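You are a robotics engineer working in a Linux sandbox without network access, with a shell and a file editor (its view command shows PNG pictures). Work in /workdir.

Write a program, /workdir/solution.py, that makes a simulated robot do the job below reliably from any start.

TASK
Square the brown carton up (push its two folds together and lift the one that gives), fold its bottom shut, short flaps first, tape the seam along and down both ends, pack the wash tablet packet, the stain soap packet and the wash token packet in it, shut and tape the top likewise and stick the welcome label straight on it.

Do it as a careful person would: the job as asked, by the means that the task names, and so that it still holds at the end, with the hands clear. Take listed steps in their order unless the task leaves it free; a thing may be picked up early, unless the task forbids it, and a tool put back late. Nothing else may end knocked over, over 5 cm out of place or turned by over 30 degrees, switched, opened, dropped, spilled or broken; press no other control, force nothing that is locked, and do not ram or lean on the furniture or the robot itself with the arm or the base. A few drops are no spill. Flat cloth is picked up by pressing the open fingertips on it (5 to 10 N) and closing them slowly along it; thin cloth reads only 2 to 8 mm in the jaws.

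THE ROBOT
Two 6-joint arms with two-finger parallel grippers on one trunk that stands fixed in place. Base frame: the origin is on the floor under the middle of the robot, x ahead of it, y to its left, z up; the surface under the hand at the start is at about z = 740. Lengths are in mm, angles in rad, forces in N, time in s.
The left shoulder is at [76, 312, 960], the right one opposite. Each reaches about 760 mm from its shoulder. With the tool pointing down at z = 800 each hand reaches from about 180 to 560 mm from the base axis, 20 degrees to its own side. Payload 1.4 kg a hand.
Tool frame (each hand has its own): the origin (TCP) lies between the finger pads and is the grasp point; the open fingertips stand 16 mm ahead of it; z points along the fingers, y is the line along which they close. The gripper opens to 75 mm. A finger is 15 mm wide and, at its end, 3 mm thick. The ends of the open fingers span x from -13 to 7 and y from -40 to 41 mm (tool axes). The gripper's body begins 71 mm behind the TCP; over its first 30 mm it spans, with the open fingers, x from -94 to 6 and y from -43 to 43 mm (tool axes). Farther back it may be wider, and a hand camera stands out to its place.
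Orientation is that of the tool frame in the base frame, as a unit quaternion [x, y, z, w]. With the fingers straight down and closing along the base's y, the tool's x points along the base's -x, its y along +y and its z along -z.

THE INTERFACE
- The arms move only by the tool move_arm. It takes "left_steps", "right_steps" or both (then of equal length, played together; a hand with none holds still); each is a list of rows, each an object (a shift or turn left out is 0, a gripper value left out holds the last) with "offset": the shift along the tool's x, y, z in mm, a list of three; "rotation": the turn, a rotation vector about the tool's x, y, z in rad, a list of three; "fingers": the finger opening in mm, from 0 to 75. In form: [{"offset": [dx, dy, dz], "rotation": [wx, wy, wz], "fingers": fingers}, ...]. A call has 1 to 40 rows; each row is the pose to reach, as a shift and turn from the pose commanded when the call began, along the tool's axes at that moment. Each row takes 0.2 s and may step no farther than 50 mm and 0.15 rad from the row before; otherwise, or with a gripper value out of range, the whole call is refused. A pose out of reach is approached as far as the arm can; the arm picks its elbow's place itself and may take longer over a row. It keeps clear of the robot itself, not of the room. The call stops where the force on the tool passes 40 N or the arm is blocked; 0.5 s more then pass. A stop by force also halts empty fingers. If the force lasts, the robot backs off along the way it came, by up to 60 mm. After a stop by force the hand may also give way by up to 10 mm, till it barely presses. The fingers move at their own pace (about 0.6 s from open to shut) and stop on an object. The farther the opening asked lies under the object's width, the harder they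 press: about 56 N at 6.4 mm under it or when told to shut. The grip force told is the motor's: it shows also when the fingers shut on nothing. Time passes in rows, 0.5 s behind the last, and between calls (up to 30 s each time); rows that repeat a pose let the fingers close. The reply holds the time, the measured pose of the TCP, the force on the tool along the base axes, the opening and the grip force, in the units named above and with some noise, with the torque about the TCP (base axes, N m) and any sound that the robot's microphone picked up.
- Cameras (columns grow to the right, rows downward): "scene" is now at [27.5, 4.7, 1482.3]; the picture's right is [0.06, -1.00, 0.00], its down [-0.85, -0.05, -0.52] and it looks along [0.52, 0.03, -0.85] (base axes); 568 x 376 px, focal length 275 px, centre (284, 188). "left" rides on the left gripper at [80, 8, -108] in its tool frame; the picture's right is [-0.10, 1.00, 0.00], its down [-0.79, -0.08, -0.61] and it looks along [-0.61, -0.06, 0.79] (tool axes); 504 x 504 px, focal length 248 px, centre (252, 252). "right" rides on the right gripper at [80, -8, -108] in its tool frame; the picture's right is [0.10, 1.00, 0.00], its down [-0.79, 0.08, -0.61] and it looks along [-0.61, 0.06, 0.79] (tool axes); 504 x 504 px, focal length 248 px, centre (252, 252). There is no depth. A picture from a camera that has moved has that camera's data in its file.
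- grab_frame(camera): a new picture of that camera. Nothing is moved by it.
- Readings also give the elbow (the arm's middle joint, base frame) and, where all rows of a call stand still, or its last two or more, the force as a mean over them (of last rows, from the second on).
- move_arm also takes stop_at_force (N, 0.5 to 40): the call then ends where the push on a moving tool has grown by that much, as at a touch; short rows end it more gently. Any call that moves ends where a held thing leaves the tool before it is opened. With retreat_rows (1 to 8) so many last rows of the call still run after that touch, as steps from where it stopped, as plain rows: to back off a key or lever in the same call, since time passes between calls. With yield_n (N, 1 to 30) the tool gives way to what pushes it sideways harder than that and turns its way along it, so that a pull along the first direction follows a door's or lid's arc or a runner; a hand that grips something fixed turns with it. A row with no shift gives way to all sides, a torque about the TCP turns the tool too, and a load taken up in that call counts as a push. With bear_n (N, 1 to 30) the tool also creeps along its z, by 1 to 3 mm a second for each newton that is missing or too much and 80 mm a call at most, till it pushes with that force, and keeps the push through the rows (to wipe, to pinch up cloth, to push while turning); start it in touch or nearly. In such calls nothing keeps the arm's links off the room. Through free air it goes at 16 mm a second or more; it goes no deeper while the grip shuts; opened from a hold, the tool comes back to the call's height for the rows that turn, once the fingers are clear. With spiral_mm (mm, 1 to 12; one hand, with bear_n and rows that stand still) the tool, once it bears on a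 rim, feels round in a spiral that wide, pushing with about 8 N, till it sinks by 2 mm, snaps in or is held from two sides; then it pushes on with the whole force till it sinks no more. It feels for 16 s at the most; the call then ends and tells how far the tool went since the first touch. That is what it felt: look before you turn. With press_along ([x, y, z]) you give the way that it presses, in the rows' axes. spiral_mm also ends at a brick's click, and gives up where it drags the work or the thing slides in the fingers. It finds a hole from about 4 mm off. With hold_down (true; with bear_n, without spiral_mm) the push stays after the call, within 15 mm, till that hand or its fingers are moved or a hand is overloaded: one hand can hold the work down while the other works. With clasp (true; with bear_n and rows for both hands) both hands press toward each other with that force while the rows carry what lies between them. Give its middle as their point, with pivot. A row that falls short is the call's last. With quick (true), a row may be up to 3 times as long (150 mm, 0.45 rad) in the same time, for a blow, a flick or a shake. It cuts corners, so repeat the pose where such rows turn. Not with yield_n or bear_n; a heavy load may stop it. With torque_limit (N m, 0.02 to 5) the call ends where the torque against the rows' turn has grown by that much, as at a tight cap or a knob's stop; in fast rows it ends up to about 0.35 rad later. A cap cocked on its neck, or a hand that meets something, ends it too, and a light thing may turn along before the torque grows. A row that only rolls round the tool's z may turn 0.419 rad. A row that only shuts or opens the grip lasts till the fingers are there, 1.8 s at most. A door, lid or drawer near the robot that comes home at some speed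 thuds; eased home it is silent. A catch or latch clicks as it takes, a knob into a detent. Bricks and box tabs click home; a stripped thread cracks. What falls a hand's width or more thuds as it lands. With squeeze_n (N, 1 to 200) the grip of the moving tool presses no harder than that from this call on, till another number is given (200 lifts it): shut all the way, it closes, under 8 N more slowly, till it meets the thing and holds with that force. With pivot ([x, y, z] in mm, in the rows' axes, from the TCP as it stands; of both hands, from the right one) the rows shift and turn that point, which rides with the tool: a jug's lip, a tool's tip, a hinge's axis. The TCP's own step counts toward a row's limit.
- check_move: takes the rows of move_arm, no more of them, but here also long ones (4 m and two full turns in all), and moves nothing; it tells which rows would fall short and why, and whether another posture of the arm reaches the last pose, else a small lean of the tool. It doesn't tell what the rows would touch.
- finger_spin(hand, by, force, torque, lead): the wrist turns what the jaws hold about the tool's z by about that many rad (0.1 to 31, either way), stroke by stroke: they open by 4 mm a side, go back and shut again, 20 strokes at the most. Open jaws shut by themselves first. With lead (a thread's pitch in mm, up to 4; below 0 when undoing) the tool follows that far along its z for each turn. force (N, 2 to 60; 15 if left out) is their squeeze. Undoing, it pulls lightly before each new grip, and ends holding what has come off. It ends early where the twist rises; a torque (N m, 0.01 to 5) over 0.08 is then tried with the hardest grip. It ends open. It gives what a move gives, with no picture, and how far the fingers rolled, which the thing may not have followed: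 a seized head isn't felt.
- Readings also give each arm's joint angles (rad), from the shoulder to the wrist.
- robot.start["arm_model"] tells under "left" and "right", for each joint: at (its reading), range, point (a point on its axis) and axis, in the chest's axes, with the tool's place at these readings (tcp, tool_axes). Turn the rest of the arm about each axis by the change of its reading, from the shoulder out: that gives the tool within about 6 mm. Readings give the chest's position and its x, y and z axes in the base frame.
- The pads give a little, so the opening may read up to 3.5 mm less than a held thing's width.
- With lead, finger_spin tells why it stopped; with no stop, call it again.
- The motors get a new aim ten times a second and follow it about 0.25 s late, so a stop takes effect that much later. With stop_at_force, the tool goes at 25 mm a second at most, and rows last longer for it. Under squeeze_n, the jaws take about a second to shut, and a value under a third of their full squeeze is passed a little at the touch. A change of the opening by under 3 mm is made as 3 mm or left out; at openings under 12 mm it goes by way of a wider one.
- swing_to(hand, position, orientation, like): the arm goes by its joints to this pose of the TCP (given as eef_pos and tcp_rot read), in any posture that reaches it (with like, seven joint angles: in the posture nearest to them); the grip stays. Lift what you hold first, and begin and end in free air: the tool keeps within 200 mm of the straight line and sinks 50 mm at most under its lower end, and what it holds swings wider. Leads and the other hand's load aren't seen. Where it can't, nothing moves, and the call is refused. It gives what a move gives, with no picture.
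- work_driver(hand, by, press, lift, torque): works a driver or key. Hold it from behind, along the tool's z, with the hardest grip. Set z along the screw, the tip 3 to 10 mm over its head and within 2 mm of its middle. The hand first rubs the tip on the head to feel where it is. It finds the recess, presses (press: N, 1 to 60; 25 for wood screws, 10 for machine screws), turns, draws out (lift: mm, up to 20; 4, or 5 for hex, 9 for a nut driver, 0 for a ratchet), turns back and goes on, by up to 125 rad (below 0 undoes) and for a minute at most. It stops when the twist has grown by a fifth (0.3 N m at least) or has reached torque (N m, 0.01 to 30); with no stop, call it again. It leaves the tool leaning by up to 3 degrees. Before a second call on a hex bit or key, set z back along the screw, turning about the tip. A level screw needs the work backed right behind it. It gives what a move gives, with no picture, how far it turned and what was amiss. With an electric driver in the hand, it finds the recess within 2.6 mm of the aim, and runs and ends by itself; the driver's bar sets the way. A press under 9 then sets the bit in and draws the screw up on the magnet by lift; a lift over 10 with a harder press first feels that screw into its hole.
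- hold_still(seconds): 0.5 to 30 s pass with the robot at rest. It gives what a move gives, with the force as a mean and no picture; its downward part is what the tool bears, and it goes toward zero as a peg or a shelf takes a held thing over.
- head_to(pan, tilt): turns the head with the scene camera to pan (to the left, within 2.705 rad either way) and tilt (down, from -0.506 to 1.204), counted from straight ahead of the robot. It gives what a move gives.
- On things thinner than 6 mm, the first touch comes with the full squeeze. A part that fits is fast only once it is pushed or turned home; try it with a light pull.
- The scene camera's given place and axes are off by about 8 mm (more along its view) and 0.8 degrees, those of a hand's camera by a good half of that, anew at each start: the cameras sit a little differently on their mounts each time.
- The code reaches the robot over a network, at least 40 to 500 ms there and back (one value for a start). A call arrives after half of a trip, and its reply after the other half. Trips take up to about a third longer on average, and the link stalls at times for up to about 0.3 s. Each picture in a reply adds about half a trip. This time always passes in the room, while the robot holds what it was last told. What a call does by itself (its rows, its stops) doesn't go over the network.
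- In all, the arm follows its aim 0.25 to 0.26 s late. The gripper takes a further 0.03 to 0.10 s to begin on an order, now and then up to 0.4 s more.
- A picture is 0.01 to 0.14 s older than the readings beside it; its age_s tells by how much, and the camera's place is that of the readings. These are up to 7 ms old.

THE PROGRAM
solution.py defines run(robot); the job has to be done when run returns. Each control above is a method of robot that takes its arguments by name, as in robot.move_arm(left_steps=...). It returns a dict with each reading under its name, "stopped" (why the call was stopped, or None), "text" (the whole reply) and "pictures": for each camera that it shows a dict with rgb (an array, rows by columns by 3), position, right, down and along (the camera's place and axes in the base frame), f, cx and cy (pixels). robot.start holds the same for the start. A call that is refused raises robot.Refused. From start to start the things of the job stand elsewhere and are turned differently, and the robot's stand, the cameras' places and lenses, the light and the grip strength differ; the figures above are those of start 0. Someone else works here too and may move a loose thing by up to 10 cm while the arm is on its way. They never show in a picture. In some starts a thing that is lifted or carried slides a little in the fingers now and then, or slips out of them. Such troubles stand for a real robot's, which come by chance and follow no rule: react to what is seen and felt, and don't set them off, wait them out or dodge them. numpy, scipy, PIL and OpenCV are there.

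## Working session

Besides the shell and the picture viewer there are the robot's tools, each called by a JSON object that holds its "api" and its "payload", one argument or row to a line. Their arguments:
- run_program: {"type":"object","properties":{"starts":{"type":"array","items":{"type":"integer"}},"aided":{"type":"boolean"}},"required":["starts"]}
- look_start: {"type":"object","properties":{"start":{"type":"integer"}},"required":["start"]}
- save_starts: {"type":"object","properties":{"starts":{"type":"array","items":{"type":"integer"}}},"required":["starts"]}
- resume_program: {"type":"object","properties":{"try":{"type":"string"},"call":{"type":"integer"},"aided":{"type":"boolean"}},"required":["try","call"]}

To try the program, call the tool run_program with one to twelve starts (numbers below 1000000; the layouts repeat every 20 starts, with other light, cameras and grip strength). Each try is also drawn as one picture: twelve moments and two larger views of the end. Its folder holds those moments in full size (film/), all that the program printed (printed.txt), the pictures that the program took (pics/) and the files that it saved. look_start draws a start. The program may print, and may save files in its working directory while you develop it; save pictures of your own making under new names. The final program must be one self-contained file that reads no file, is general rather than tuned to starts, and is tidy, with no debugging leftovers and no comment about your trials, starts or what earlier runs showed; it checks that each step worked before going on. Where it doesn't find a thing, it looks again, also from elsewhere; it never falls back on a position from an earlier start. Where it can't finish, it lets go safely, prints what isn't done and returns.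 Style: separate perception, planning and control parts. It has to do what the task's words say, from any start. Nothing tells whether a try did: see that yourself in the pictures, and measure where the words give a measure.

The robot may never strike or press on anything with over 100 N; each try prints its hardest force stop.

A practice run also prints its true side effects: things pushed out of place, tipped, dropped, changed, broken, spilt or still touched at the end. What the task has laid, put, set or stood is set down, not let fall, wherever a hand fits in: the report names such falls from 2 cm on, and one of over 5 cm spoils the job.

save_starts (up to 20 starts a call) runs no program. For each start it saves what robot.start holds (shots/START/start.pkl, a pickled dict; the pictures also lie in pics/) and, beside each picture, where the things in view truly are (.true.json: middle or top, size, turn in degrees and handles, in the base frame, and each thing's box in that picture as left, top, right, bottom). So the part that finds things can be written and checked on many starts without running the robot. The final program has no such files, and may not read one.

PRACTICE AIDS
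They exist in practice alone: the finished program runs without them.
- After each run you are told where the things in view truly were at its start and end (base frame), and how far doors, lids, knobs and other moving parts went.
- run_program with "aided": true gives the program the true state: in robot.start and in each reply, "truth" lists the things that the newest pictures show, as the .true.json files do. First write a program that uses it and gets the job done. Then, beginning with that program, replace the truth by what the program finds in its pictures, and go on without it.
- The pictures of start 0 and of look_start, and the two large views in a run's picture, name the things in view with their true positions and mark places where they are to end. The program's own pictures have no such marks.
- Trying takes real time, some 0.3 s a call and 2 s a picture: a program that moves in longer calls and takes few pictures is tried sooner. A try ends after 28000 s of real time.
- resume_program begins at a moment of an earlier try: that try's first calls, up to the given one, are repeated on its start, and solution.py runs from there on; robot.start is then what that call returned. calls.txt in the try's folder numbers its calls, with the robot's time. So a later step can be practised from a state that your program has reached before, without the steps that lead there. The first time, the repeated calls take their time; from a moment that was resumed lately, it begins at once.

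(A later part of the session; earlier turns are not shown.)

```bash
cd /workdir/src; cat j_*.py m_*.py p_*.py r_*.py
```

```text
class Stations:
    """The places on the table where the steps are best done, chosen by reach and by the room between the other things."""

    def __init__(self, scene, arms, carton):
        self.table, self.arms = scene.table, arms
        self.fixed = scene.blocks(PACKETS + [carton, "table"])
        self.taken = []                 # balls of the carton and the hands in the planned steps
        self.lengthwise, self.crosswise = {}, {}
        for stance in ("on flaps", "on bottom"):
            box = Carton(stance, 90)
            moves = closing_moves(arms)
            self.lengthwise[stance] = self.choose(box, np.arange(-52, 1, 7.5), [m.within(box.middle()) for m in moves], flat_pose(380, 30, 0, -0.4))
            self.crosswise[stance] = self.choose(box, [-90, -80, -100], [m.within(box.middle()) for m in short_flap_moves(arms)],
                                                 moved_to(inv(ACROSS), place(self.lengthwise[stance])))
        beside = moved_to(inv(ACROSS), place(self.crosswise["on flaps"]) - (SHORT / 2) * EY)
        self.flat = self.choose(carton, [-90, -80, -100, -70, -110], squaring_moves(arms), beside, overhang=35)
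        tube, shut = Carton("lying", 85), Carton("on flaps", 90, 90)
        moves, swept = clasp_moves(arms, tube, inv(ACROSS), inv(ACROSS), np.pi / 2)
        self.tipping = self.choose(tube, [-90, -80, -100], [m.within(ACROSS) for m in moves], self.flat @ shift(-SHORT / 2, 0, 0), 25)
        self.taken.append(carry_balls(self.tipping @ ACROSS, swept))
        moves, swept = clasp_moves(arms, shut, HERE, HERE, np.pi)
        self.flipping = self.choose(shut, [0, -10, 10], moves, moved_to(HERE, place(self.lengthwise["on flaps"])))
        self.taken.append(carry_balls(self.flipping, swept))
        route = slide_route(carton, scene.poses[carton], self.flat, self.fixed, self.table)
        self.taken = np.concatenate(self.taken + [carry_balls(route, carton.balls()).reshape(-1, 4)])

    def choose(self, thing, yaws, moves, near, overhang=8):
        x, y, yaw = (column[:, 0] for column in grid(np.arange(290, 500, 12), np.arange(-120, 200, 15), yaws))
        spots = flat_pose(x, y, thing.level, yaw * DEG)
        balls = thing.balls()
        corners = np.array(list(itertools.product(*np.c_[balls.min(0), balls.max(0)][:3])))
        spots = spots[inside(self.table, carry(spots, corners)).min(1) > -overhang]
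        hull = Block(shift(corners.mean(0)), np.ptp(corners, axis=0)).balls(40)
        cost = (-crowding(clearance(carry_balls(spots, hull), self.fixed), 30) + np.abs(wrap(yaw_of(spots) - yaw_of(near))) / 3
                + np.linalg.norm((place(spots) - place(near))[:, :2], axis=1) / 800)
        mark, best = best_station(spots, cost, moves, self.fixed)
        if mark <= HOPELESS:
            raise Trouble("there is no place on the table for one of the steps")
        self.taken += [carry_balls(spots[best], hull)] + [move.balls(move.path(spots[best], self.fixed)) for move in moves]
        return spots[best]


def parking_spot(arm, packet, scene, taken):
    """The nearest place where a packet is out of the way and easy to take from above; None if it lies at such a place."""
    now = scene.poses[packet]
    x, y, yaw = (column[:, 0] for column in grid(np.arange(200, 560, 20), np.arange(140, 600, 20), np.arange(-75, 91, 15)))
    spots = flat_pose(x, y, packet.level, yaw_of(now) + yaw * DEG)
    spots = np.r_[now[None], spots[inside(scene.table, place(spots)) > 65]]
    hull, others = Block(np.eye(4), packet.size).balls(50), scene.blocks([packet, "table"])
    taken = taken[taken[:, 2] - taken[:, 3] < TABLE + 90]
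    gaps = np.concatenate([clearance(carry_balls(some, hull), others, taken) for some in np.array_split(spots, 1 + len(spots) // 50)])
    distance, angle = gap_between(now, spots)
    cost = -crowding(gaps, 35) + 0.45 * (distance > 0) + distance / 700 + angle / 5
    grips, grip_cost = packet_grips(packet, [0])
    mark, best = best_station(spots, cost, [Move(arm, hovering(grips[:, None], 110), grip_cost, packet_opening(packet), room=12)], others)
    if mark <= HOPELESS:
        raise Trouble("there is no place for the %s" % packet.name)
    return spots[best] if best else None


# ======================================================================================================================
# Control
# ======================================================================================================================


def in_rows(paths, step, spin, rest):
    """Cut paths of equal length into rows no longer than a step and a spin; the last pose is repeated `rest` times."""
    gaps = [gap_between(path[:-1], path[1:]) for path in paths.values()]
    time = np.r_[0, np.cumsum(np.max([np.maximum(d / step, a / spin) for d, a in gaps], 0) + 1e-6)]
    long = np.flatnonzero(np.diff(time) > 1)
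    corners = np.unique(np.r_[0, long, long + 1, len(time) - 1])
    ticks = np.concatenate([np.linspace(time[a], time[b], int(np.ceil(time[b] - time[a])) + 1)[1:]
                            for a, b in zip(corners, corners[1:])] + [[time[-1]] * rest])
    at = np.interp(ticks, time, np.arange(len(time)))
    leg = np.minimum(at.astype(int), len(time) - 2)
    return {arm: blend(path[leg], path[leg + 1], at - leg) for arm, path in paths.items()}


class Control:
    """Moves the two arms and takes pictures. Poses are true ones; the robot is told them in its own terms."""

    def __init__(self, robot, scene):
        self.robot, self.scene = robot, scene
        self.left, self.right = self.arms = Arm("left"), Arm("right")
        self.left.other, self.right.other = self.right, self.left
        self.nominal = {arm: Arm(arm.name) for arm in self.arms}    # the arms as the robot believes them to be
        self.scene_camera = None                                    # its true pose, once that is known
        self.unsure = set(self.arms)                                # arms whose command is known only roughly
        self.halted, self.sounds = None, []
        self.note(robot.start)
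        self.told = {arm: self.read_joints(arm) for arm in self.arms}       # the postures last commanded
        for arm, nominal in self.nominal.items():
            arm.camera = nominal.camera = inv(nominal.pose(self.told[arm])) @ told_pose(robot.start["pictures"][arm.name])

    def note(self, reply):
        self.reply = reply
        self.sounds += [str(value) for key, value in reply.items() if "sound" in key]
        for arm in self.arms:
            arm.q, arm.width = self.read_joints(arm), reply[arm.name + "_width"]

    def read_joints(self, arm):
        T = shift(self.reply[arm.name + "_eef_pos"])
        T[:3, :3] = Rotation.from_quat(self.reply[arm.name + "_tcp_rot"]).as_matrix()
        return self.nominal[arm].joints(T)

    def aim(self, arm):
        return arm.pose(self.told[arm])

    def view(self, arm=None):
        """A new picture of a hand's camera, or of the scene camera."""
        name = arm.name if arm else "scene"
        picture = self.robot.grab_frame(camera=name)["pictures"][name]
        pose = told_pose(picture) if self.scene_camera is None else self.scene_camera
        if arm:
            arm.q = self.nominal[arm].joints(told_pose(picture) @ inv(self.nominal[arm].camera))
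            pose = arm.pose() @ arm.camera
        return View(picture, pose, np.concatenate([a.hiding() for a in self.arms]))

    def play(self, rows, fingers=None, **options):
        """Send rows of poses ({arm: poses}, of equal length). Returns how many were done before any halt.

        `fingers` gives for an arm an opening, or a first and a last one.
        """
        postures = {arm: within_limits(arm.joints(poses)) for arm, poses in rows.items()}
        count = len(next(iter(rows.values())))
        for first in range(0, count, 40):
            steps = {}
            for arm, q in postures.items():
                relative = inv(self.nominal[arm].pose(self.told[arm])) @ self.nominal[arm].pose(q[first:first + 40])
                steps[arm.name + "_steps"] = [dict(offset=p.tolist(), rotation=w.tolist())
                                              for p, w in zip(place(relative), rotvec(relative))]
                if fingers and arm in fingers:
                    ramp = np.linspace(*np.broadcast_to(fingers[arm], 2), count + 1)[1 + first:]
                    for row, opening in zip(steps[arm.name + "_steps"], ramp):
                        row["fingers"] = float(opening)
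            strain = {arm: self.told[arm] - arm.q for arm in rows}
            try:
                self.note(self.robot.move_arm(**steps, **options))
            except self.robot.Refused as refusal:
                raise Trouble("a move was refused: %s" % refusal) from None
            self.halted = self.reply["stopped"] or next(("%s: %s" % item for item in self.reply.items() if "out of reach" in item[0]), None)
            if self.reply["stopped"]:
                self.told.update({arm: arm.q for arm in rows})
            elif self.halted:
                self.told.update({arm: arm.q + strain[arm] for arm in rows})
                self.unsure |= set(rows)
            if self.halted:
                return first + int(re.findall(r"row (\d+)", self.halted + " row 1")[0]) - 1
            self.told.update({arm: q[first:first + 40][-1] for arm, q in postures.items()})
        return count

    def follow(self, paths, step=20.0, spin=0.1, fingers=None, rest=0, **options):
        """Go straight from pose to pose ({arm: pose or poses}), the hands in step with each other."""
        for _ in range(4):
            rows = in_rows({arm: np.r_[self.aim(arm)[None], np.reshape(path, (-1, 4, 4))] for arm, path in paths.items()}, step, spin, rest)
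            done = self.play(rows, fingers, **options)
            if not self.halted or "stop_at_force" in options:
                return
            if "left the tool" not in self.halted or any(len(arm.load) for arm in paths):
                break
            paths = {arm: poses[done:] for arm, poses in rows.items()}      # empty fingers that brush card can seem to lose it
        raise Trouble("a move ended early: " + self.halted)

    def grip(self, arm, opening, **options):
        self.play({arm: self.aim(arm)[None]}, {arm: opening}, **options)
        return arm.width

    def lift(self, arms, by=50.0):
        """Stop pressing and go straight up."""
        self.follow({arm: shift(0, 0, np.array([6, by])) @ arm.pose() for arm in arms}, 12)

    def restate(self, arm):
        """Tell a hand in free air its pose outright, if a call that fell short has left its command in doubt."""
        if arm in self.unsure:
            q = within_limits(self.told[arm], 0.05)
            self.told[arm], T = q, self.nominal[arm].pose(q)
            self.note(self.robot.swing_to(hand=arm.name, position=place(T).tolist(), like=np.insert(q, 2, 0).tolist(),
                                          orientation=Rotation.from_matrix(T[:3, :3]).as_quat().tolist()))
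            self.unsure.discard(arm)

    def travel(self, arm, goal, opening=None, without=(), step=40.0):
        """Bring a hand to a pose through free air, round whatever is in the way."""
        q = arm.joints(goal)
        if joint_margin(q) < -0.02:
            raise Trouble("a place is out of the %s hand's reach" % arm.name)
        hand = arm.hand_balls() if opening is None else np.r_[arm.hand_balls(max(opening, arm.width)), finger_balls(min(opening, arm.width))]
        for room in (22, 35, 50):
            self.restate(arm)
            way = route(arm, arm.q, q, hand, self.scene.blocks(without), arm.other.balls(), room)
            postures = [np.linspace(a, b, int(np.abs(b - a).max() / 0.05) + 2)[1:] for a, b in zip(way, way[1:])]
            try:
                return self.follow({arm: arm.pose(np.concatenate(postures))}, step, 0.13 * step / 40, None if opening is None else {arm: opening})
            except Trouble:
                if room == 50 or "out of reach" not in (self.halted or ""):
                    raise

    def corrected(self, arm, goal, gain=1.0):
        """The command that should bring a hand to a pose under the load that it bears now."""
        return arm.pose(within_limits(self.told[arm] + gain * (arm.joints(goal) - arm.q)))

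    def lag(self, arm):
        return np.linalg.norm(place(self.aim(arm) @ TIP) - arm.tip())

    def settle(self, goals, within=1.5):
        """Take up the sag and friction of the joints, so that the hands reach the given poses."""
        for _ in range(3):
            if all(np.linalg.norm(place(T @ TIP) - arm.tip()) < within for arm, T in goals.items()):
                break
            self.follow({arm: self.corrected(arm, T) for arm, T in goals.items()})

    def trace(self, paths, hold=None, stride=12.0, limit=75.0, point=place(TIP)):
        """Make the hands keep to their paths against a load, each step starting from where they have truly got.

        Hands in `hold` are kept at a pose meanwhile. Returns the way that is left when the load stops them.
        """
        dense = {arm: np.concatenate([blend(a, b, np.linspace(0, 1, 20)) for a, b in zip(path, path[1:])])
                 for arm, path in paths.items()}
        spots = {arm: carry(path, point) for arm, path in dense.items()}
        way = np.r_[0, np.cumsum(np.max([np.linalg.norm(np.diff(p, axis=0), axis=1) for p in spots.values()], 0))]
        done = 0.0
        for _ in range(int(way[-1] / stride) * 2 + 8):
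            window = np.flatnonzero((way >= done - stride) & (way <= done + 3 * stride))
            done = min(way[window[np.linalg.norm(p[window] - carry(arm.pose(), point), axis=1).argmin()]]
                       for arm, p in spots.items())
            if done > way[-1] - 3 or max(self.lag(arm) for arm in paths) > limit:
                break
            ahead = np.searchsorted(way, min(done + stride, way[-1]) - 1e-6)
            goals = {arm: path[ahead] for arm, path in dense.items()} | (hold or {})
            self.follow({arm: self.corrected(arm, T) for arm, T in goals.items()}, step=7)
        return way[-1] - done


class Contact:
    """Leads a tool point from pose to pose while it bears on something, and learns what the stiffness model misses."""

    def __init__(self, arm, point=place(TIP), weight=0.0, weight_at=np.zeros(3)):
        self.arm, self.point, self.weight, self.weight_at = arm, point, weight, weight_at
        self.trim, self.goal, self.normal = np.zeros(6), None, None

    def at(self):
        return carry(self.arm.pose(), self.point)

    def command(self, goal, force=np.zeros(3)):
        arm, q = self.arm, self.arm.joints(goal)
        self.goal, self.normal = goal, unit(force + 1e-9) * np.any(force)
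        return arm.pose(q + arm.strain(q, force, self.point) + arm.strain(q, self.weight * EZ, self.weight_at) + self.trim)

    def learn(self, gain=0.6):
        """Trim the next commands by what the last one has missed, except in the direction of the force."""
        along = self.normal * ((self.at() - carry(self.goal, self.point)) @ self.normal)
        self.trim = np.clip(self.trim + gain * (self.arm.joints(shift(along) @ self.goal) - self.arm.q), -0.12, 0.12)


class Eyes:
    """Takes the pictures that perception needs and keeps the scene up to date."""

    def __init__(self, control, carton):
        self.control, self.scene, self.carton = control, control.scene, carton

    def survey(self):
        """Look at the table from many postures, calibrate the arms and cameras by that, and find all things."""
        control, scene = self.control, self.scene
        self.stand_back(rest_pose, OPEN)
        control.note(control.robot.head_to(pan=0, tilt=1.05))
        overview = control.view()
        hand_views, postures = {arm: [] for arm in control.arms}, {arm: [] for arm in control.arms}
        for arm in control.arms:
            for q in survey_postures(arm, scene):
                control.travel(arm, arm.pose(q))
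                hand_views[arm].append(control.view(arm))
                postures[arm].append(arm.q)
            control.travel(arm, rest_pose(arm))
        camera, errors, agreement = calibrate([overview], hand_views, postures)
        if agreement < 0.25:
            raise Trouble("the cameras' pictures do not agree with each other")
        overview.put(overview.pose @ camera)
        for arm in control.arms:
            vars(arm).update(vars(adjusted(arm, errors[arm])))
            for view, q in zip(hand_views[arm], postures[arm]):
                view.put(arm.pose(q) @ arm.camera)
        views = hand_views[control.left] + hand_views[control.right]
        scene.table = find_table(overview)
        marks = {thing: find([overview], thing, scene.table) for thing in [self.carton] + PACKETS}
        common, camera, _ = level_frame(overview, views, {thing: found[0] for thing, found in marks.items() if found})
        for arm in control.arms:
            arm.base = common @ arm.base
        for view in views:
            view.put(common @ view.pose)
        overview.put(common @ overview.pose @ camera)
        control.scene_camera, scene.table = overview.pose, find_table(overview)
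        scene.unseen = scene.sides(scene.table[:, 1].min(), scene.table[:, 1].max())
        for thing in [LEAFLET, LABEL, GUN, self.carton] + PACKETS:
            if not any(self.update(thing, [first] + [v for v in [overview] + views if v is not first]) for first in [overview] + views):
                raise Trouble("the %s is not to be found" % thing.name)

    def stand_back(self, where, opening=None):
        for arm in sorted(self.control.arms, key=lambda arm: -arm.tip()[2]):
            if np.linalg.norm(place(where(arm)) - place(arm.pose())) > 40:
                self.control.travel(arm, where(arm), None if len(arm.load) else opening)

    def update(self, thing, views):
        """Fit one thing to the views. False if they do not show it."""
        scene = self.scene
        found = find(views, thing, scene.table, scene.outlines([thing]), scene.poses.get(thing))
        if found:
            scene.poses[thing] = found[0]
            thing.reshape(found[1])
        return bool(found)

    def glance(self, thing, arms):
        """Look for a thing with the scene camera and with some hands, as they stand."""
        return self.update(thing, [self.control.view()] + [self.control.view(arm) for arm in arms])

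    def confirm(self, thing, arms):
        """Look again at a thing that has just been handled."""
        if not self.glance(thing, arms):
            self.locate(thing)

    def locate(self, thing):
        """Get the arms out of the way and find a thing; look from other places if that fails."""
        arms = [arm for arm in self.control.arms if not len(arm.load)]
        for where in (watch_pose, rest_pose) if thing is self.carton else (rest_pose, watch_pose):
            self.stand_back(where)
            if self.glance(thing, arms if where is watch_pose else []):
                return self.scene.poses[thing]
        for arm in arms:
            for q in survey_postures(arm, self.scene, 3):
                self.control.travel(arm, arm.pose(q))
                if self.glance(thing, [arm]):
                    return self.scene.poses[thing]
            self.control.travel(arm, rest_pose(arm))
        raise Trouble("the %s is not to be found" % thing.name)


# ======================================================================================================================
# The job
# ======================================================================================================================


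class Worker:
    """What all steps share: the scene, the arms, the eyes, and ways of getting hands to a thing."""

    def __init__(self, robot):
        self.scene, self.carton = Scene(), Carton()
        self.control = Control(robot, self.scene)
        self.eyes = Eyes(self.control, self.carton)
        self.left, self.right = self.arms = self.control.arms
        self.stations = None

    def survey(self):
        self.eyes.survey()

    def plan(self):
        self.stations = Stations(self.scene, self.arms, self.carton)

    def around(self, *things):
        """The blocks to keep off while working on some things."""
        return self.scene.blocks(things + ("table",))

    def ways(self, moves, work, *things):
        return {move.arm: move.path(work, self.around(*things)) for move in moves}

    def mark(self, moves, work, *things):
        return min(move.best(work, self.around(*things), None, HOPELESS)[0] for move in moves)

    def go_to_start(self, paths, opening):
        """Bring hands to where their paths begin; a hand that is in the way goes to rest first."""
        control = self.control
        for arm, path in paths.items():
            needed = arm.balls(arm.joints(path if arm.other not in paths else path[:1])).reshape(-1, 4)
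            if ball_gap(needed, arm.other.balls()) < 40:
                control.travel(arm.other, rest_pose(arm.other))
            control.travel(arm, path[0], opening)

    def approach(self, thing, plan, opening=0.0):
        """Go to the start of the paths that plan(pose of the thing) gives, and see that the thing is still there."""
        for _ in range(4):
            pose = self.scene.poses[thing]
            paths = plan(pose)
            self.go_to_start(paths, opening)
            if not self.eyes.glance(thing, paths):
                self.eyes.locate(thing)
            elif np.less(gap_between(pose, self.scene.poses[thing]), (10, 0.09)).all():
                return {arm: self.scene.poses[thing] @ inv(pose) @ path for arm, path in paths.items()}
        raise Trouble("the %s does not stay where it is seen" % thing.name)


def part(paths, which):
    return {arm: path[which] for arm, path in paths.items()}


def dragging(arm, path, load):
    """Commands that press the fingertips down along a path and overcome the friction of what they drag."""
    ahead = unit(np.gradient(place(path @ TIP), axis=0) + 1e-6)
    return np.r_[arm.pressing(path[:1], -load * EZ), arm.pressing(path, load * (0.5 * ahead - EZ))]
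```

```bash
cd /workdir/src; cat s_*.py t_*.py w_*.py; cat ../dev/dbg.py; cat ../dev/l.sh
```

```text
class PacketWork(Worker):
    """Moving the packets out of the way, and into the carton."""

    def clear_packets(self):
        for packet in sorted(PACKETS, key=lambda packet: self.scene.poses[packet][0, 3]):
            self.park(packet, self.stations.taken)

    def park(self, packet, taken):
        """See to it that a packet lies where the left hand can take it from above, and off the places that are taken."""
        for _ in range(5):
            spot = parking_spot(self.left, packet, self.scene, taken)
            if spot is None:
                return
            route = slide_route(packet, self.scene.poses[packet], spot, self.around(packet, self.carton), self.scene.table, 20)
            if self.mark([carrying_move(self.left, packet, route)], HERE, packet) > -1:
                self.carry_low(packet, spot)
            else:
                self.drag_packet(packet, spot)
            self.eyes.confirm(packet, [self.left])
        raise Trouble("the %s cannot be got out of the way" % packet.name)

    def take_packet(self, packet, grip):
        arm, control = self.left, self.control
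        control.follow({arm: grip}, 10)
        control.settle({arm: grip})
        if not -7 < control.grip(arm, 0, squeeze_n=PACKET_SQUEEZE) - packet.size[1] < 5:
            raise Trouble("the %s was missed" % packet.name)

    def carry_low(self, packet, spot):
        arm, control = self.left, self.control

        def plan(pose):
            route = slide_route(packet, pose, spot, self.around(packet, self.carton), self.scene.table, 20)
            return self.ways([carrying_move(arm, packet, route)], HERE, packet)

        path = self.approach(packet, plan, packet_opening(packet))[arm]
        self.take_packet(packet, path[1])
        control.follow({arm: shift(0, 0, 16) @ path[1:-1]}, 15)
        control.follow({arm: arm.pressing(path[-2], -EZ)}, 6)
        control.grip(arm, packet_opening(packet))
        control.follow({arm: path[-1]})
        self.scene.poses[packet] = spot

    def drag_packet(self, packet, spot):
        arm, control = self.left, self.control

        def plan(pose):
            way = (place(spot) - place(pose))[:2]
            goal = shift(*way * min(1, 130 / np.linalg.norm(way)), 0) @ pose
            route = slide_route(packet, pose, goal, self.around(packet, self.carton), self.scene.table, 20)
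            return self.ways([dragging_move(arm, packet, route)], HERE, packet)

        path = self.approach(packet, plan)[arm]
        control.follow({arm: path[1]}, 10)
        control.follow({arm: dragging(arm, path[1:-1], 4)}, 10)
        control.lift([arm])
        self.scene.poses[packet] = shift(place(path[-2]) - place(path[1])) @ self.scene.poses[packet]


class CartonWork(Worker):
    """Squaring, turning and folding the carton."""

    def slide_flat(self):
        """Slide the flat carton to where both hands can get at its folds."""
        carton, goal = self.carton, self.stations.flat

        def plan(pose):
            route = slide_route(carton, pose, goal, self.around(carton), self.scene.table)
            route = route[:max(3, np.searchsorted(np.maximum.accumulate(gap_between(pose, route)[1]), 50 * DEG))]
            moves = max(flat_sliding_moves(self.arms, route), key=lambda pair: self.mark(pair, HERE, carton))
            return self.ways(moves, HERE, carton)

        for _ in range(6):
            pose = self.scene.poses[carton]
            if np.less(gap_between(pose, goal), (45, 0.2)).all() and self.mark(squaring_moves(self.arms), pose, carton) > 0:
                return
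            paths = self.approach(carton, plan)
            self.control.follow(part(paths, 1), 10)
            self.control.follow({arm: dragging(arm, path[1:-1], 6) for arm, path in paths.items()}, 10)
            self.control.lift(self.arms)
            self.scene.poses[carton] = ridden(self.scene.poses[carton], paths, 1, -2)
            self.eyes.confirm(carton, self.arms)

    def square_up(self):
        """Push the two folds together, lift the one that gives, and take it far enough over that the tube stays open."""
        carton, control, (left, right) = self.carton, self.control, self.arms
        paths = self.approach(carton, lambda pose: self.ways(squaring_moves(self.arms), pose, carton))
        pose = self.scene.poses[carton]
        outward, hinge = pose[:3, 0], carry(pose, [(LONG - SHORT) / 2, 0, 0])
        control.follow(part(paths, 1), 10)
        control.follow({arm: arm.pressing(path[1], -3 * EZ) for arm, path in paths.items()}, 6)
        paths = {arm: shift(0, 0, arm.tip()[2] - TABLE) @ path for arm, path in paths.items()}

        lifting = Contact(right)

        def push(k, force, rise=0.0, step=8.0):
            slope = min(SQUARING_ANGLES[k], 90) * DEG / 2.5
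            inward = -np.cos(slope) * outward - np.sin(slope) * EZ
            control.follow({left: left.pressing(paths[left][2 + k], 0.7 * force * outward - 4 * EZ),
                            right: lifting.command(shift(0, 0, rise) @ paths[right][2 + k], force * inward)}, step)
            lifting.learn(0.6 if k < 3 else 0.2)

        def span():
            return np.linalg.norm(left.tip() - right.tip())

        def slipped():
            return np.hypot((right.tip() - hinge) @ outward, right.tip()[2] - TABLE) < SHORT - 16

        for force, rise in ((0, 0), (4, 0), (8, 0), (11, 4), (13, 12), (14, 22)):
            push(0, force, rise)
        shut = span()
        for force in (14, 16, 19):
            if span() > shut - 4:
                push(1, force)
        for k, force in enumerate([9, 5] + [4] * (len(SQUARING_ANGLES) - 4), 2):
            if k < 4 and slipped():
                break
            push(k, force)
        for back in range(k - 1, 4, -1):
            push(back, 0, step=12)
        control.follow({arm: shift(-arm.side * 35 * outward + 25 * EZ) @ arm.pose() for arm in self.arms}, 10)
        self.scene.poses[carton] = pose @ shift(-SHORT / 2, 0, 0) if k >= 6 else pose
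        carton.expect(corner=(78, 8) if k >= 6 else (10, 10))
        self.eyes.locate(carton)

    def clasp(self, goal, spin):
        """Take the carton between both hands to a place, spinning it about the line between them."""
        carton, control = self.carton, self.control
        paths = self.approach(carton, lambda pose: self.ways(clasp_moves(self.arms, carton, pose, goal, spin)[0], HERE, carton))

        def squeezing(which, force):
            return {arm: arm.pressing(path[which], force * unit(place(paths[arm.other][which] @ TIP) - place(path[which] @ TIP)) + 0.1 * force * EZ)
                    for arm, path in paths.items()}

        control.follow(part(paths, 1), 15)
        control.settle(part(paths, 1), 3)
        control.follow(part(paths, 2), 8)
        control.follow(squeezing(2, CLASP_FORCE), 4)
        control.follow(squeezing(np.s_[3:-3], CLASP_FORCE), 12, 0.08)
        control.follow(squeezing(-3, CLASP_FORCE), 5)
        control.follow(part(paths, np.s_[-3:-1]), 6)
        control.follow(part(paths, -1), 15)
        self.scene.poses[carton] = goal

    def tumble(self, spin, station, goal):
        """Spin the carton between both hands and set it down at a goal or, if that is hard, at the station for spinning."""
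        carton = self.carton
        for least in (0.3, 0, -0.6, HOPELESS):
            pose = self.scene.poses[carton]
            for aim in (nearest_like(goal, pose), nearest_like(station, pose)):
                if self.mark(clasp_moves(self.arms, carton, pose, aim, spin)[0], HERE, carton) > least:
                    return self.clasp(aim, spin)
            if np.greater(gap_between(pose, aim), (15, 0.1)).any():
                self.clasp(aim, 0)
                self.eyes.confirm(carton, self.arms)
        raise Trouble("the carton cannot be turned over")

    def stand_up(self):
        """Tip the open tube so that its bottom flaps point up."""
        self.tumble(np.pi / 2, self.stations.tipping, self.stations.crosswise["on flaps"])
        self.carton.stance = "on flaps"
        self.carton.expect(corner=(88, 6), long=(0, 4), short=(0, 4))
        self.eyes.locate(self.carton)

    def turn_by_flap(self, goal):
        """Take the carton to a place by one of its upright long flaps."""
        carton, control = self.carton, self.control

        def plan(pose):
            route = slide_route(carton, pose, nearest_like(goal, pose), self.around(carton), self.scene.table)
            moves = [flap_carrying_move(arm, carton, route) for arm in self.arms]
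            return self.ways([max(moves, key=lambda move: self.mark([move], HERE, carton))], HERE, carton)

        (arm, path), = self.approach(carton, plan, 50).items()
        control.follow({arm: path[1]}, 12)
        control.settle({arm: path[1]})
        control.grip(arm, 0, squeeze_n=200)
        control.follow({arm: shift(0, 0, 3) @ path[1:-1]}, 12, 0.08)
        control.settle({arm: path[-2]})
        control.grip(arm, 50)
        control.follow({arm: path[-1]})
        self.scene.poses[carton] = path[-2] @ inv(path[1]) @ self.scene.poses[carton]
        self.eyes.locate(carton)

    def bring(self, goal, moves, facing):
        """See to it that the standing carton is near a station and that some moves can be done on it."""
        carton = self.carton
        for _ in range(4):
            pose = self.scene.poses[carton]
            distance, angle = gap_between(pose, nearest_like(goal, pose))
            if distance < 40 and angle < 0.15 and (self.mark(moves, facing(pose) @ carton.middle(), carton)
                                                   > self.mark(moves, goal @ carton.middle(), carton) - 0.25):
                return
            self.turn_by_flap(goal)

    def crosswise(self):
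        self.bring(self.stations.crosswise[self.carton.stance], short_flap_moves(self.arms), facing_right)

    def lengthwise(self):
        self.bring(self.stations.lengthwise[self.carton.stance], closing_moves(self.arms), facing_ahead)

    def fold_short_flaps(self):
        """Fold both short flaps in and pinch them against their walls, so that they spring back no higher than level."""
        carton, control = self.carton, self.control
        paths = self.approach(carton, lambda pose: self.ways(short_flap_moves(self.arms), facing_right(pose) @ carton.middle(), carton), 60)
        left_way = facing_right(self.scene.poses[carton])[:3, 0] * -1

        def deep(inset, up=0.0):
            return {arm: shift(arm.side * (18 - inset) * left_way + up * EZ) @ path[-1] for arm, path in paths.items()}

        control.follow(part(paths, 1), 10)
        control.settle(part(paths, 1), 3)
        control.follow(part(paths, np.s_[2:]), 6)
        control.follow(deep(10), 2, fingers=dict.fromkeys(self.arms, (60, 35)), squeeze_n=15)
        control.follow(deep(3), 2, fingers=dict.fromkeys(self.arms, (35, 16)), rest=2)
        control.follow(deep(2), 2, fingers=dict.fromkeys(self.arms, 11), rest=3)
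        control.follow(deep(15), 4, fingers=dict.fromkeys(self.arms, (11, 55)), squeeze_n=200)
        control.follow(deep(15, 70), 8)
        control.follow(deep(15, 125), 15)
        carton.expect(corner=(89, 3), long=(0, 4), short=(90, 12))
        self.eyes.locate(carton)

    def fold_long_flap(self, arm):
        """Bend the long flap on a hand's side deep in; it springs back about half way."""
        carton, control = self.carton, self.control
        paths = self.approach(carton, lambda pose: self.ways(long_flap_moves(arm), facing_ahead(pose) @ carton.middle(), carton))
        push, back = paths[arm], paths[arm.other]
        outward = arm.side * facing_ahead(self.scene.poses[carton])[:3, 1]
        control.follow({arm: push[1], arm.other: blend(back[0], back[1], 0.9)}, 10)
        control.trace({arm: push[1:]}, {arm.other: back[1]})
        control.follow({arm: shift(0, 0, 4) @ push[-1], arm.other: back[0]}, 8)
        control.follow({arm: [shift(y * outward + z * EZ) @ push[-1] for y, z in ((3, 25), (21, 55), (48, 85))]}, 10)
        flap = 1 if outward @ self.scene.poses[carton][:3, 1] > 0 else 3
        carton.shape[flap], carton.doubt[flap] = 48 * DEG, 10 * DEG
        self.eyes.confirm(carton, self.arms)


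def nearest_like(goal, pose):
    """Of the carton's two like poses at a goal, the one that is turned least from a pose."""
    return goal if goal[:2, 0] @ pose[:2, 0] > 0 else goal @ turn(EZ, np.pi)


def facing_ahead(pose):
    """Of the carton's two like poses, the one whose x points away from the robot."""
    return pose if pose[0, 0] > 0 else pose @ turn(EZ, np.pi)


def facing_right(pose):
    return pose if pose[1, 0] < 0 else pose @ turn(EZ, np.pi)


def ridden(pose, paths, first, last):
    """Where a thing gets to that lies under the fingertips of both hands while they go along their paths."""
    def line(k):
        a, b = (place(path[k] @ TIP) for path in paths.values())
        return frame((a + b) / 2, EZ, b - a)
    return line(last) @ inv(line(first)) @ pose


class Job(PacketWork, CartonWork):
    pass


# ---------------- development aids ----------------
import pickle,glob,sys,os,time
np.set_printoptions(precision=1,suppress=True,linewidth=220)
_LOG=[]; CALLS=[0]; STATE={}; DRY=[False]
def log(*a):
    if not _LOG: _LOG.append(open('log.txt','w') if not DRY[0] else sys.stdout)
    _LOG[0].write(' '.join(str(x) for x in a)+'\n'); _LOG[0].flush()
_play=Control.play
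def _logged(s,rows,fingers=None,**o):
    n=len(s.sounds); ok=_play(s,rows,fingers,**o)
    if not DRY[0] or os.environ.get('V'):
      for a in rows:
        log('   #%d t%.0f'%(CALLS[0],s.reply['time']),a.name[0],a.tip().round().astype(int),'lag',(a.tip()-place(rows[a][-1]@TIP)).round().astype(int),'F',np.round(s.reply[a.name+'_ft_force']).astype(int),'w',a.width,'m%.2f'%joint_margin(a.q),*s.sounds[n:])
      T,W,fl=carton_from_truth(s.robot.truth,STATE.get('W',2)); STATE['W']=W
      if T is not None:
        m='      box %s z%.0f tilt%.0f W%.0f %s'%(xyy(T),T[2,3],np.degrees(np.arccos(min(1,np.abs(T[2,:3]).max()))),W,flaps(fl))
        if m!=STATE.get('m'): log(m)
        STATE['m']=m
    if s.halted: log('   HALT',s.halted)
    return ok
Control.play=_logged
def tdict(tr): return {t['name'].replace('brown carton ','').replace('brown ',''):t for t in tr}
class Spy:
    def __init__(s,robot): s._r=robot; s.start=robot.start; s.Refused=robot.Refused; s.truth={}; s.known={}; s.recent={}; s.take(robot.start)
    def fresh(s): return s.recent
    def take(s,r): s.truth=tdict(r.get('truth',[])); s.known.update(s.truth); s.last=r
    def __getattr__(s,n):
        f=getattr(s._r,n)
        def g(**k):
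            r=f(**k); CALLS[0]+=1; s.take(r)
            if n=='grab_frame':
                if getattr(s,'moved',1) and k['camera']=='scene': s.recent={}; s.moved=0
                s.recent.update(s.truth)
            else: s.moved=1
            return r
        return g
def carton_from_truth(t,Wd=90):
    for n,k in(('left wall',0),('right wall',0),('back wall',1)):
        if n in t: Wd=180-t[n]['now'] if k else t[n]['now']; break
    fl={n:v['now'] for n,v in t.items() if 'flap' in n}
    c,s=75*np.cos(np.radians(Wd)),75*np.sin(np.radians(Wd)); K=np.array([[-110-c,s,0],[110-c,s,0],[110+c,-s,0],[-110+c,-s,0]]); a_=[];b_=[]
    for i,w in enumerate(['front','right','back','left']):
        a,b=K[i],K[(i+1)%4]; n=np.cross(EZ,unit(b-a)); m=(a+b)/2+1.5*n; h=46.7 if i%2 else 50.7
        k='carton' if i==0 else w+' wall'
        if k in t: a_.append(m); b_.append(t[k]['centre'])
        for e,en in((1,'top'),(-1,'bottom')):
            k=f'{w} {en} flap'
            if k in t:
                an=np.radians(fl[k]); pv=m+e*h*EZ; a_+=[pv,pv+38.2*(e*EZ*np.cos(an)-n*np.sin(an))]; b_+=[t[k]['pivot'],t[k]['centre']]
    if len(a_)<4: return None,Wd,fl
    a_=np.array(a_);b_=np.array(b_); R=Rotation.align_vectors(b_-b_.mean(0),a_-a_.mean(0))[0].as_matrix(); T=shift(b_.mean(0)-R@a_.mean(0)); T[:3,:3]=R
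    return T,Wd,fl
def true_pose(v): return flat_pose(*v['centre'],v['yaw']*DEG)
class Fake:
    """kinematic stand-in for dry runs"""
    class Refused(Exception): pass
    def __init__(s,start):
        s.A={h:Arm(h) for h in('left','right')}; s.P={h:s.A[h].pose(np.delete(start[h+'_joint angles'],2)) for h in s.A}; s.w={h:start[h+'_width'] for h in s.A}; s.t=0; s.start=start; s.pics=start['pictures']
        s.M={h:inv(s.P[h])@told_pose(s.pics[h]) for h in s.A}
    def reply(s):
        r=dict(time=s.t,stopped=None,text='',pictures={'scene':s.pics['scene']})
        for h in s.A:
            C=s.P[h]@s.M[h]; r['pictures'][h]=dict(s.pics[h],position=place(C),right=C[:3,0],down=C[:3,1],along=C[:3,2])
            r.update({h+'_eef_pos':place(s.P[h]),h+'_tcp_rot':Rotation.from_matrix(s.P[h][:3,:3]).as_quat(),h+'_width':s.w[h],h+'_ft_force':np.zeros(3),h+'_finger_force':0})
        return r
    def move_arm(s,**k):
        for h in s.A:
            rows=k.get(h+'_steps')
            if not rows: continue
            P=np.array([s.P[h]]+[s.P[h]@shift(r['offset'])@turn(r['rotation'],1.) for r in rows]); d,a=gap_between(P[:-1],P[1:])
            assert d.max()<=50 and a.max()<=.15,(d.max(),a.max())
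            m=s.A[h].margin(P[1:])
            if m.min()<-.03: log('   !! margin',h,m.min().round(2),s.A[h].joints(P[1:])[m.argmin()].round(2).tolist(),sys._getframe(5).f_code.co_name,sys._getframe(5).f_lineno)
            s.P[h]=P[-1]; s.w[h]=rows[-1].get('fingers',s.w[h]); n=len(rows)
        s.t+=.2*n+.6; return s.reply()
    def swing_to(s,hand,position,orientation,like):
        s.P[hand]=shift(position); s.P[hand][:3,:3]=Rotation.from_quat(orientation).as_matrix(); return s.reply()
    def grab_frame(s,camera): return s.reply()
    def hold_still(s,seconds): return s.reply()
    def head_to(s,**k): return s.reply()
def shot(st): return pickle.load(open(f'/workdir/shots/{st}/start.pkl','rb'))
NAMES={'label':'welcome label','tape gun':'red tape gun'}
def true_things(t):
    P={}
    for th in PACKETS+[LABEL,GUN]:
        n=NAMES.get(th.name,th.name)
        if n in t: P[th]=true_pose(t[n])
    if 'leaflet' in t: P[LEAFLET]=moved_to(true_pose(t['leaflet'])@turn(EZ,np.pi/2),carry(true_pose(t['leaflet']),[0,-97,-133]))
    return P
def perr(a,b,per=2*np.pi): return np.r_[(place(a)-place(b))[:2],wrap(yaw_of(a)-yaw_of(b),per)/DEG]
def xyy(T): return np.r_[place(T)[:2],yaw_of(T)/DEG].round().astype(int)
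def flaps(fl): return ' '.join('%s=%.0f'%(''.join(w[0] for w in n.split()[:2]).upper(),a) for n,a in sorted(fl.items()) if abs(a)>1.5)
_update=Eyes.update; _find=find
def find(*a,**k):
    r=_find(*a,**k); STATE['mark']=r[2] if r else 0; return r
def _upd(s,thing,views):
    ok=_update(s,thing,views); t=s.control.robot.fresh(); P=s.scene.poses.get(thing); out=['SEE #%d'%CALLS[0],thing.name,'%.2f'%STATE['mark'],xyy(P) if ok else 'LOST']
    if thing is s.carton:
        out.append((thing.shape/DEG).round().astype(int)); T,W,fl=carton_from_truth(t,thing.shape[0]/DEG)
        if T is not None: out+=['err',perr(P,T,np.pi) if ok else xyy(T),'z%.0f'%T[2,3],'W%.0f'%W,flaps(fl)]
    elif thing in true_things(t) and ok: out+=['err',perr(P,true_things(t)[thing],thing.period)]
    log(*out); return ok
Eyes.update=_upd
GLOBALS=dict(TABLETS=TABLETS,SOAP=SOAP,TOKENS=TOKENS,LEAFLET=LEAFLET,LABEL=LABEL,GUN=GUN); CLASSES={k:v for k,v in globals().items() if isinstance(v,type)}
class Pk(pickle.Pickler):
    def persistent_id(s,o):
        if isinstance(o,Spy): return 'robot'
        if isinstance(o,type) and CLASSES.get(o.__name__) is o: return 'c:'+o.__name__
        for k,v in GLOBALS.items():
            if o is v: return k
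def load_job(f,robot):
    class Up(pickle.Unpickler):
        def persistent_load(s,k): return robot if k=='robot' else CLASSES[k[2:]] if k[:2]=='c:' else GLOBALS[k]
    return Up(open(f,'rb')).load()
def save_job(job,name):
    if DRY[0]: return
    job.control.reply={k:v for k,v in job.control.reply.items() if k not in('pictures','arm_model')}
    Pk(open('ck_%s_%d.pkl'%(name,CALLS[0]),'wb')).dump((job,CALLS[0],job.control.robot.known)); log('CK',name,CALLS[0])
def begin(robot):
    """a new job, or the one saved at the moment that is resumed"""
    robot=Spy(robot); r=robot.start
    if r['time']<1: return Job(robot),None
    st=os.getcwd().split('_')[-1]
    C=[]
    for f in sorted(glob.glob('/workdir/runs/*_%s/ck_*.pkl'%st),key=os.path.getmtime)[::-1][:120]:
        try: job,n,known=load_job(f,robot)
        except Exception as e: continue
        p=job.control.reply; d=sum(np.linalg.norm(np.subtract(p[k],r[k])) for k in('left_eef_pos','right_eef_pos'))
        C.append((round(abs(p['time']-r['time'])/1.5)+round(d/1.5),len(C),f,p['time'],d))
    log('time',r['time'],[(c[0],c[3],round(c[4],1)) for c in sorted(C)[:3]])
    f=min(C)[2]; job,n,known=load_job(f,robot); CALLS[0]=n; robot.known={**known,**robot.known}; log('RESUMED',f); job.control.note(r)
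    return job,os.path.basename(f)[3:].rsplit('_',1)[0]
def run_steps(robot,steps,stop=None):
    job,done=begin(robot); steps=steps.split()
    for name in steps[steps.index(done)+1 if done else 0:]:
        log('STEP',name); t0=time.process_time(); f,*a=name.split(':')[0].split(',')
        try: (getattr(job,f) if hasattr(job,f) else functools.partial(globals()[f],job))(*map(eval,a))
        except Exception as e:
            import traceback; log('FAIL',name,''.join(traceback.format_exception(e)[-4:])); break
        job.control.note(job.control.robot.hold_still(seconds=.5)); save_job(job,name); log('   cpu %.0f'%(time.process_time()-t0))
        if name==stop: break
    return job
#!/bin/bash
# l.sh [regex] [run glob]: log of the latest run
R=$(ls -d /workdir/runs/${2:-*} | tail -1); grep -E "${1:-.}" $R/log.txt | grep -v -E '^\s+[~^]+$' | cut -c1-${W:-190}; cp $R/film.png /tmp/f.png
```

```bash
cd /workdir/dev; ls old; W=170 ./l.sh . '064*' | tail -50; cat old/y0* | head -120
```

```text
dbg.py
e1.py
e2.py
e3.py
e4.py
e5.py
e6.py
e7.py
e8.py
fitk.py
k1.py
k2.py
k3.py
k4.py
k5.py
k6.py
k7.py
k8.py
kin0.py
lib0.py
lib1.py
q.py
src
t.py
x1.py
x2.py
x3.py
x4.py
x5.py
x6.py
x7.py
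y0.py
time 282.9 [(0, 282.9, np.float64(0.5)), (23, 252.6, np.float64(4.4)), (188, 258.7, np.float64(258.5))]
RESUMED /workdir/runs/063_start12/ck_stand_up_144.pkl
STEP crosswise
CK crosswise 145
   cpu 0
STEP fold_short_flaps
   #146 t286 l [275 169 988] lag [0 0 0] F [-1  1 -1] w 59.7 m0.18
      box [303  -1 -96] z866 tilt0 W95 
   #147 t289 r [ 249 -161  987] lag [ 1  0 -1] F [2 0 1] w 59.7 m0.08
SEE #150 carton 1.80 [300   0 -95] [85  2  0  0 -2] err [-3.3  0.4  1. ] z866 W95 
   #151 t292 l [273 163 971] lag [1 1 2] F [-1  2 -2] w 59.7 m0.25
   #151 t292 r [ 243 -155  969] lag [0 0 0] F [1 0 1] w 59.7 m0.14
   #152 t297 l [266  94 893] lag [-1 -1  8] F [1 2 4] w 59.7 m0.55
   #152 t297 r [248 -87 893] lag [-1  1  8] F [ 1 -1  5] w 59.4 m0.44
      box [303  -1 -96] z866 tilt0 W91 LB=110 RB=108
   #153 t299 l [268  98 891] lag [ 1 -6  5] F [ 2 -1  4] w 39.0 m0.56
   #153 t299 r [250 -91 890] lag [1 5 5] F [2 3 3] w 39.3 m0.46
      box [304  -1 -97] z866 tilt0 W91 LB=120 RB=118
   #154 t302 l [267 107 890] lag [ 0 -3  5] F [-1  0  0] w 19.5 m0.56
   #154 t302 r [ 248 -101  890] lag [0 3 5] F [ 0 -1  0] w 18.3 m0.46
      box [304  -1 -96] z866 tilt0 W91 LB=141 RB=142
   HALT stopped in row 5 (right hand): the held thing left the tool; the commanded pose is now the measured one
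   #155 t305 l [268 108 891] lag [ 0 -2  6] F [0 0 0] w 16.5 m0.56
   #155 t305 r [ 248 -102  892] lag [0 1 7] F [-1  1  0] w 15.3 m0.45
      box [304  -1 -96] z866 tilt0 W90 LB=146 RB=144
   HALT stopped in row 7 (right hand): the held thing left the tool; the commanded pose is now the measured one
   #156 t308 l [268 109 891] lag [ 0 -1  6] F [0 0 0] w 15.9 m0.56
   #156 t308 r [ 249 -101  893] lag [1 2 7] F [ 0  0 -1] w 15.9 m0.45
      box [305  -1 -96] z866 tilt0 W90 LB=147 RB=142
   HALT stopped in row 6 (right hand): the held thing left the tool; the commanded pose is now the measured one
   #157 t311 l [267 109 891] lag [ 0 -1  6] F [0 0 0] w 15.6 m0.56
   #157 t311 r [ 249 -101  893] lag [1 2 8] F [0 0 0] w 15.9 m0.45
      box [305   0 -96] z866 tilt0 W90 LB=148 RB=142
   HALT stopped in row 6 (left hand): the held thing left the tool; the commanded pose is now the measured one
FAIL fold_short_flaps   File "solution.py", line 2001, in run_steps
    try: (getattr(job,f) if hasattr(job,f) else functools.partial(globals()[f],job))(*map(eval,a))
  File "solution.py", line 1816, in fold_short_flaps
    control.follow(deep(3), 2, fingers=dict.fromkeys(self.arms, (35, 16)), rest=2)
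  File "solution.py", line 1366, in follow
    raise Trouble("a move ended early: " + self.halted)
<run_path>.Trouble: a move ended early: stopped in row 6 (left hand): the held thing left the tool; the commanded pose is now the measured one
def turn_by_flap(A,hand,box,goal,side):
    way=blend(box,goal,np.linspace(0,1,7))
    G=np.array([shift(x,side*76.5,LONG_HINGE+FLAP-12)@turn(EY,t)@DOWN@turn(EZ,r) for x in(0,) for t in np.arange(-60,61,10)*DEG for r in(0,np.pi)])
    P=way[None]@G[:,None]
    i,m,c=choose(hand,P,0.3*(1+G[:,2,2]),hand_balls(hand,30),A.scene.blocks(['carton']),A.balls(OTHER[hand])); log('turn',i,m,c)
    A.travel(hand,shift(0,0,50)@P[i,0],50); A.follow({hand:P[i,0]},12); A.settle({hand:P[i,0]}); A.grip(hand,0)
    A.follow({hand:shift(0,0,3)@P[i]},12,.08); A.settle({hand:P[i,-1]}); A.grip(hand,50); A.follow({hand:shift(0,0,50)@P[i,-1]})
def flap_touch(box,s,a,r,lean,F=0,roll=0):
    a=a*DEG; hand='left' if s>0 else 'right'
    T=box@shift(0,s*76.5,LONG_HINGE)@turn(EX,s*a)@shift(0,s*4.5,r)
    R=moved_to(box@turn(EX,-s*lean*DEG)@DOWN,place(T))@inv(TIP)
    return pressing(hand,R,-s*F*T[:3,1])
def gun_grip(beta,rev,x=-50): return frame([x,-18,-6],np.array([np.sin(beta*DEG),0,-np.cos(beta*DEG)]),rev*EX)
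def gun_blocks(G): return [b.carried(G) for b in GUN_BLOCKS]
def take_gun(A,G,grip):
    T=G@grip; A.scene.things['gun']=gun_blocks(G)
    A.travel('right',shift(0,0,70)@T,60); A.follow({'right':T},12); A.settle({'right':T}); A.grip('right',0,squeeze_n=200)
    del A.scene.things['gun']; A.load['right']=carry_balls(inv(grip),GUN_BALLS)
def put_gun(A,G,grip):
    T=G@grip; A.follow({'right':shift(0,0,12)@T},10); A.settle({'right':shift(0,0,12)@T}); A.follow({'right':shift(0,0,-16)@A.aim['right']},4); A.follow({'right':T},4); A.grip('right',60); A.load['right']=np.zeros((0,4))
    A.follow({'right':shift(0,0,80)@T}); A.scene.things['gun']=gun_blocks(G)
def true_gun(A,expect,pic='scene'):
    if STATE.get('dry'): return expect
    A.picture(pic)
    if 'red tape gun' not in A.robot.truth: A.picture('right')
    g=A.robot.truth['red tape gun']; log('GUN',g['centre'],g['yaw'],g['tilt']); return true_pose(A,'red tape gun')
def flap_push(box,s,a,r,lean,N=0,D=0,half=76.5,hinge=LONG_HINGE,off=4.):
    hand='left' if s>0 else 'right'
    T=box@shift(0,s*half,hinge)@turn(EX,s*a*DEG)@shift(0,s*off,r)
    R=moved_to(box@turn(EX,-s*lean*DEG)@turn(EY,-10*DEG)@DOWN,place(T))@inv(TIP)
    return pressing(hand,R,-s*N*T[:3,1]-D*T[:3,2])
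def fold_one(A,box,s,half=76.5,hinge=LONG_HINGE,out=15):
    hand='left' if s>0 else 'right'; other=OTHER[hand]
    back=lambda gap:moved_to(box@turn(EX,s*50*DEG)@turn(EY,-10*DEG)@DOWN,carry(box,[0,-s*(half+3+gap),hinge-12]))@inv(TIP)
    push=lambda y,z,lean:moved_to(box@turn(EY,-out*DEG)@turn(EX,-s*lean*DEG)@DOWN@turn(EZ,s*np.pi/2),carry(box,[0,s*(half+y),hinge+z]))@inv(TIP)
    A.travel(other,back(28),0); A.travel(hand,push(65,55,5),0); A.follow({hand:push(40,52,5),other:back(3)},10)
    K=[(40,52,5),(-8,52,5),(-27,48,8),(-42,37,14),(-51,20,18),(-53,0,20)]
    log('left',A.trace({hand:[push(*k) for k in K]},{other:back(0)},watch=lambda:true_box(A,None)))
    A.follow({other:back(30),hand:push(-53,4,20)},8)
    A.follow({hand:[push(*k) for k in((-50,25,20),(-32,55,20),(-5,85,20))]},10)
def lane_gun(lane,s,z,phi,y=0):
    """roller middle at (s,y,z) of the lane frame (x travel, origin on the top at its middle)"""
    p=phi*DEG; R=np.eye(4); R[:3,:3]=np.array([[-np.cos(p),0,-np.sin(p)],[-np.sin(p),0,np.cos(p)],[0,1,0]]).T
    return lane@shift(s,y,z)@R@shift(-ROLLER)
def gun_tool(lane,s,z,phi,grip,Fs=0,Fz=0,y=0):
    T=lane_gun(lane,s,z,phi,y)@grip
    return pressing('right',T,lane[:3,:3]@[Fs,0,Fz],carry(inv(grip),ROLLER))
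def show_tape(A,pic=None):
    if pic: A.picture(pic)
    if STATE.get('dry'): return
    for k,v in A.robot.truth.items():
        if 'tape' in k or 'strip' in k: log('   T',k,{a:b for a,b in v.items() if a not in('name','box')})
def roller_at(A,lane,grip): return carry(inv(lane)@A.pose('right')@inv(grip),ROLLER)
def stroke(A,lane,grip,sag,s,z,phi,Fs=0,Fz=0,y=0,step=6):
    P=gun_tool(lane,s,z,phi,grip,Fs,Fz,y); A.follow({'right':tool_pose('right',joints_for('right',P)+sag)},step)
    G=inv(lane)@A.pose('right')@inv(grip); log('roller',carry(G,ROLLER),'phi %.0f'%(np.arctan2(-G[2,0],-G[0,0])/DEG),'cmd',s,z,phi,Fs,Fz); true_box(A,None)
CAM_ALONG={'left':unit([-.61,-.06,.79]),'right':unit([-.61,.06,.79])}
def look_pose(A,hand,target,frm,dist=260,cone=20,below=12,opening=0):
    """tool pose whose camera sees the target from about the direction frm"""
    R,t=orientations(-unit(frm),cone*DEG); a=carry(turn(EY,below*DEG),CAM_ALONG[hand]); a=unit(CAM_ALONG[hand]+np.tan(below*DEG)*np.array([-.79,0,-.61]))
    C=frame(CAMERA_AT[hand],a,EX); P=moved_to(R,np.asarray(target)-dist*R[:,:3,2])@inv(C)
    i,m,c=choose(hand,P[:,None],t+.3*(1-np.abs(P[:,2,0]*0+1))+.4*np.abs(P[:,2,1]),A.tool_balls(hand,opening),A.scene.blocks(),A.balls(OTHER[hand]),room=50); log('look',m,c)
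    return P[i]
def look(A,hand,target,frm,opening=0,**k):
    A.travel(hand,look_pose(A,hand,target,frm,opening=opening,**k),opening); return A.picture(hand)
GUN_WEIGHT=4.7
def gun_strain(q,grip,force):
    """joint offsets for the gun's weight and a force exerted by the roller"""
    T=tool_pose('right',q); axes,pts=joint_axes('right',q); G=T@inv(grip)
    tq=lambda p,f:np.sum(axes*np.cross(p-pts,f),-1)
    return (tq(carry(G,ROLLER),force)+tq(carry(G,[10,0,0]),GUN_WEIGHT*EZ))/JOINT_STIFFNESS
class Stroke:
    def __init__(s,A,lane,grip): s.A,s.lane,s.grip,s.trim=A,lane,grip,np.zeros(6)
    def at(s): return roller_at(s.A,s.lane,s.grip)
    def go(s,p,phi,n=None,F=0,y=0,gain=.6,step=6,follow=True):
        """n: outward normal in (s,z)"""
        A=s.A; p=np.array([p[0],y,p[1]],float); f=np.zeros(3)
        if n is not None:
            n=unit([n[0],0,n[1]]); f=-F*n
            if follow: p=p+n*np.clip((s.at()-p)@n,-10,10)
        q=joints_for('right',lane_gun(s.lane,p[0],p[2],phi,p[1])@s.grip)
        A.follow({'right':tool_pose('right',q+gun_strain(q,s.grip,s.lane[:3,:3]@f)+s.trim)},step)
        r=s.at()
        if n is not None: p=p+n*((r-p)@n)
        e=joints_for('right',lane_gun(s.lane,p[0],p[2],phi,p[1])@s.grip)-A.joints('right'); s.trim=np.clip(s.trim+gain*e,-.12,.12)
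        G=inv(s.lane)@A.pose('right')@inv(s.grip); log('roller',r,'phi %.0f'%(np.arctan2(-G[2,0],-G[0,0])/DEG),'cmd',p,phi,F,'trim',s.trim/DEG); true_box(A,None)
```

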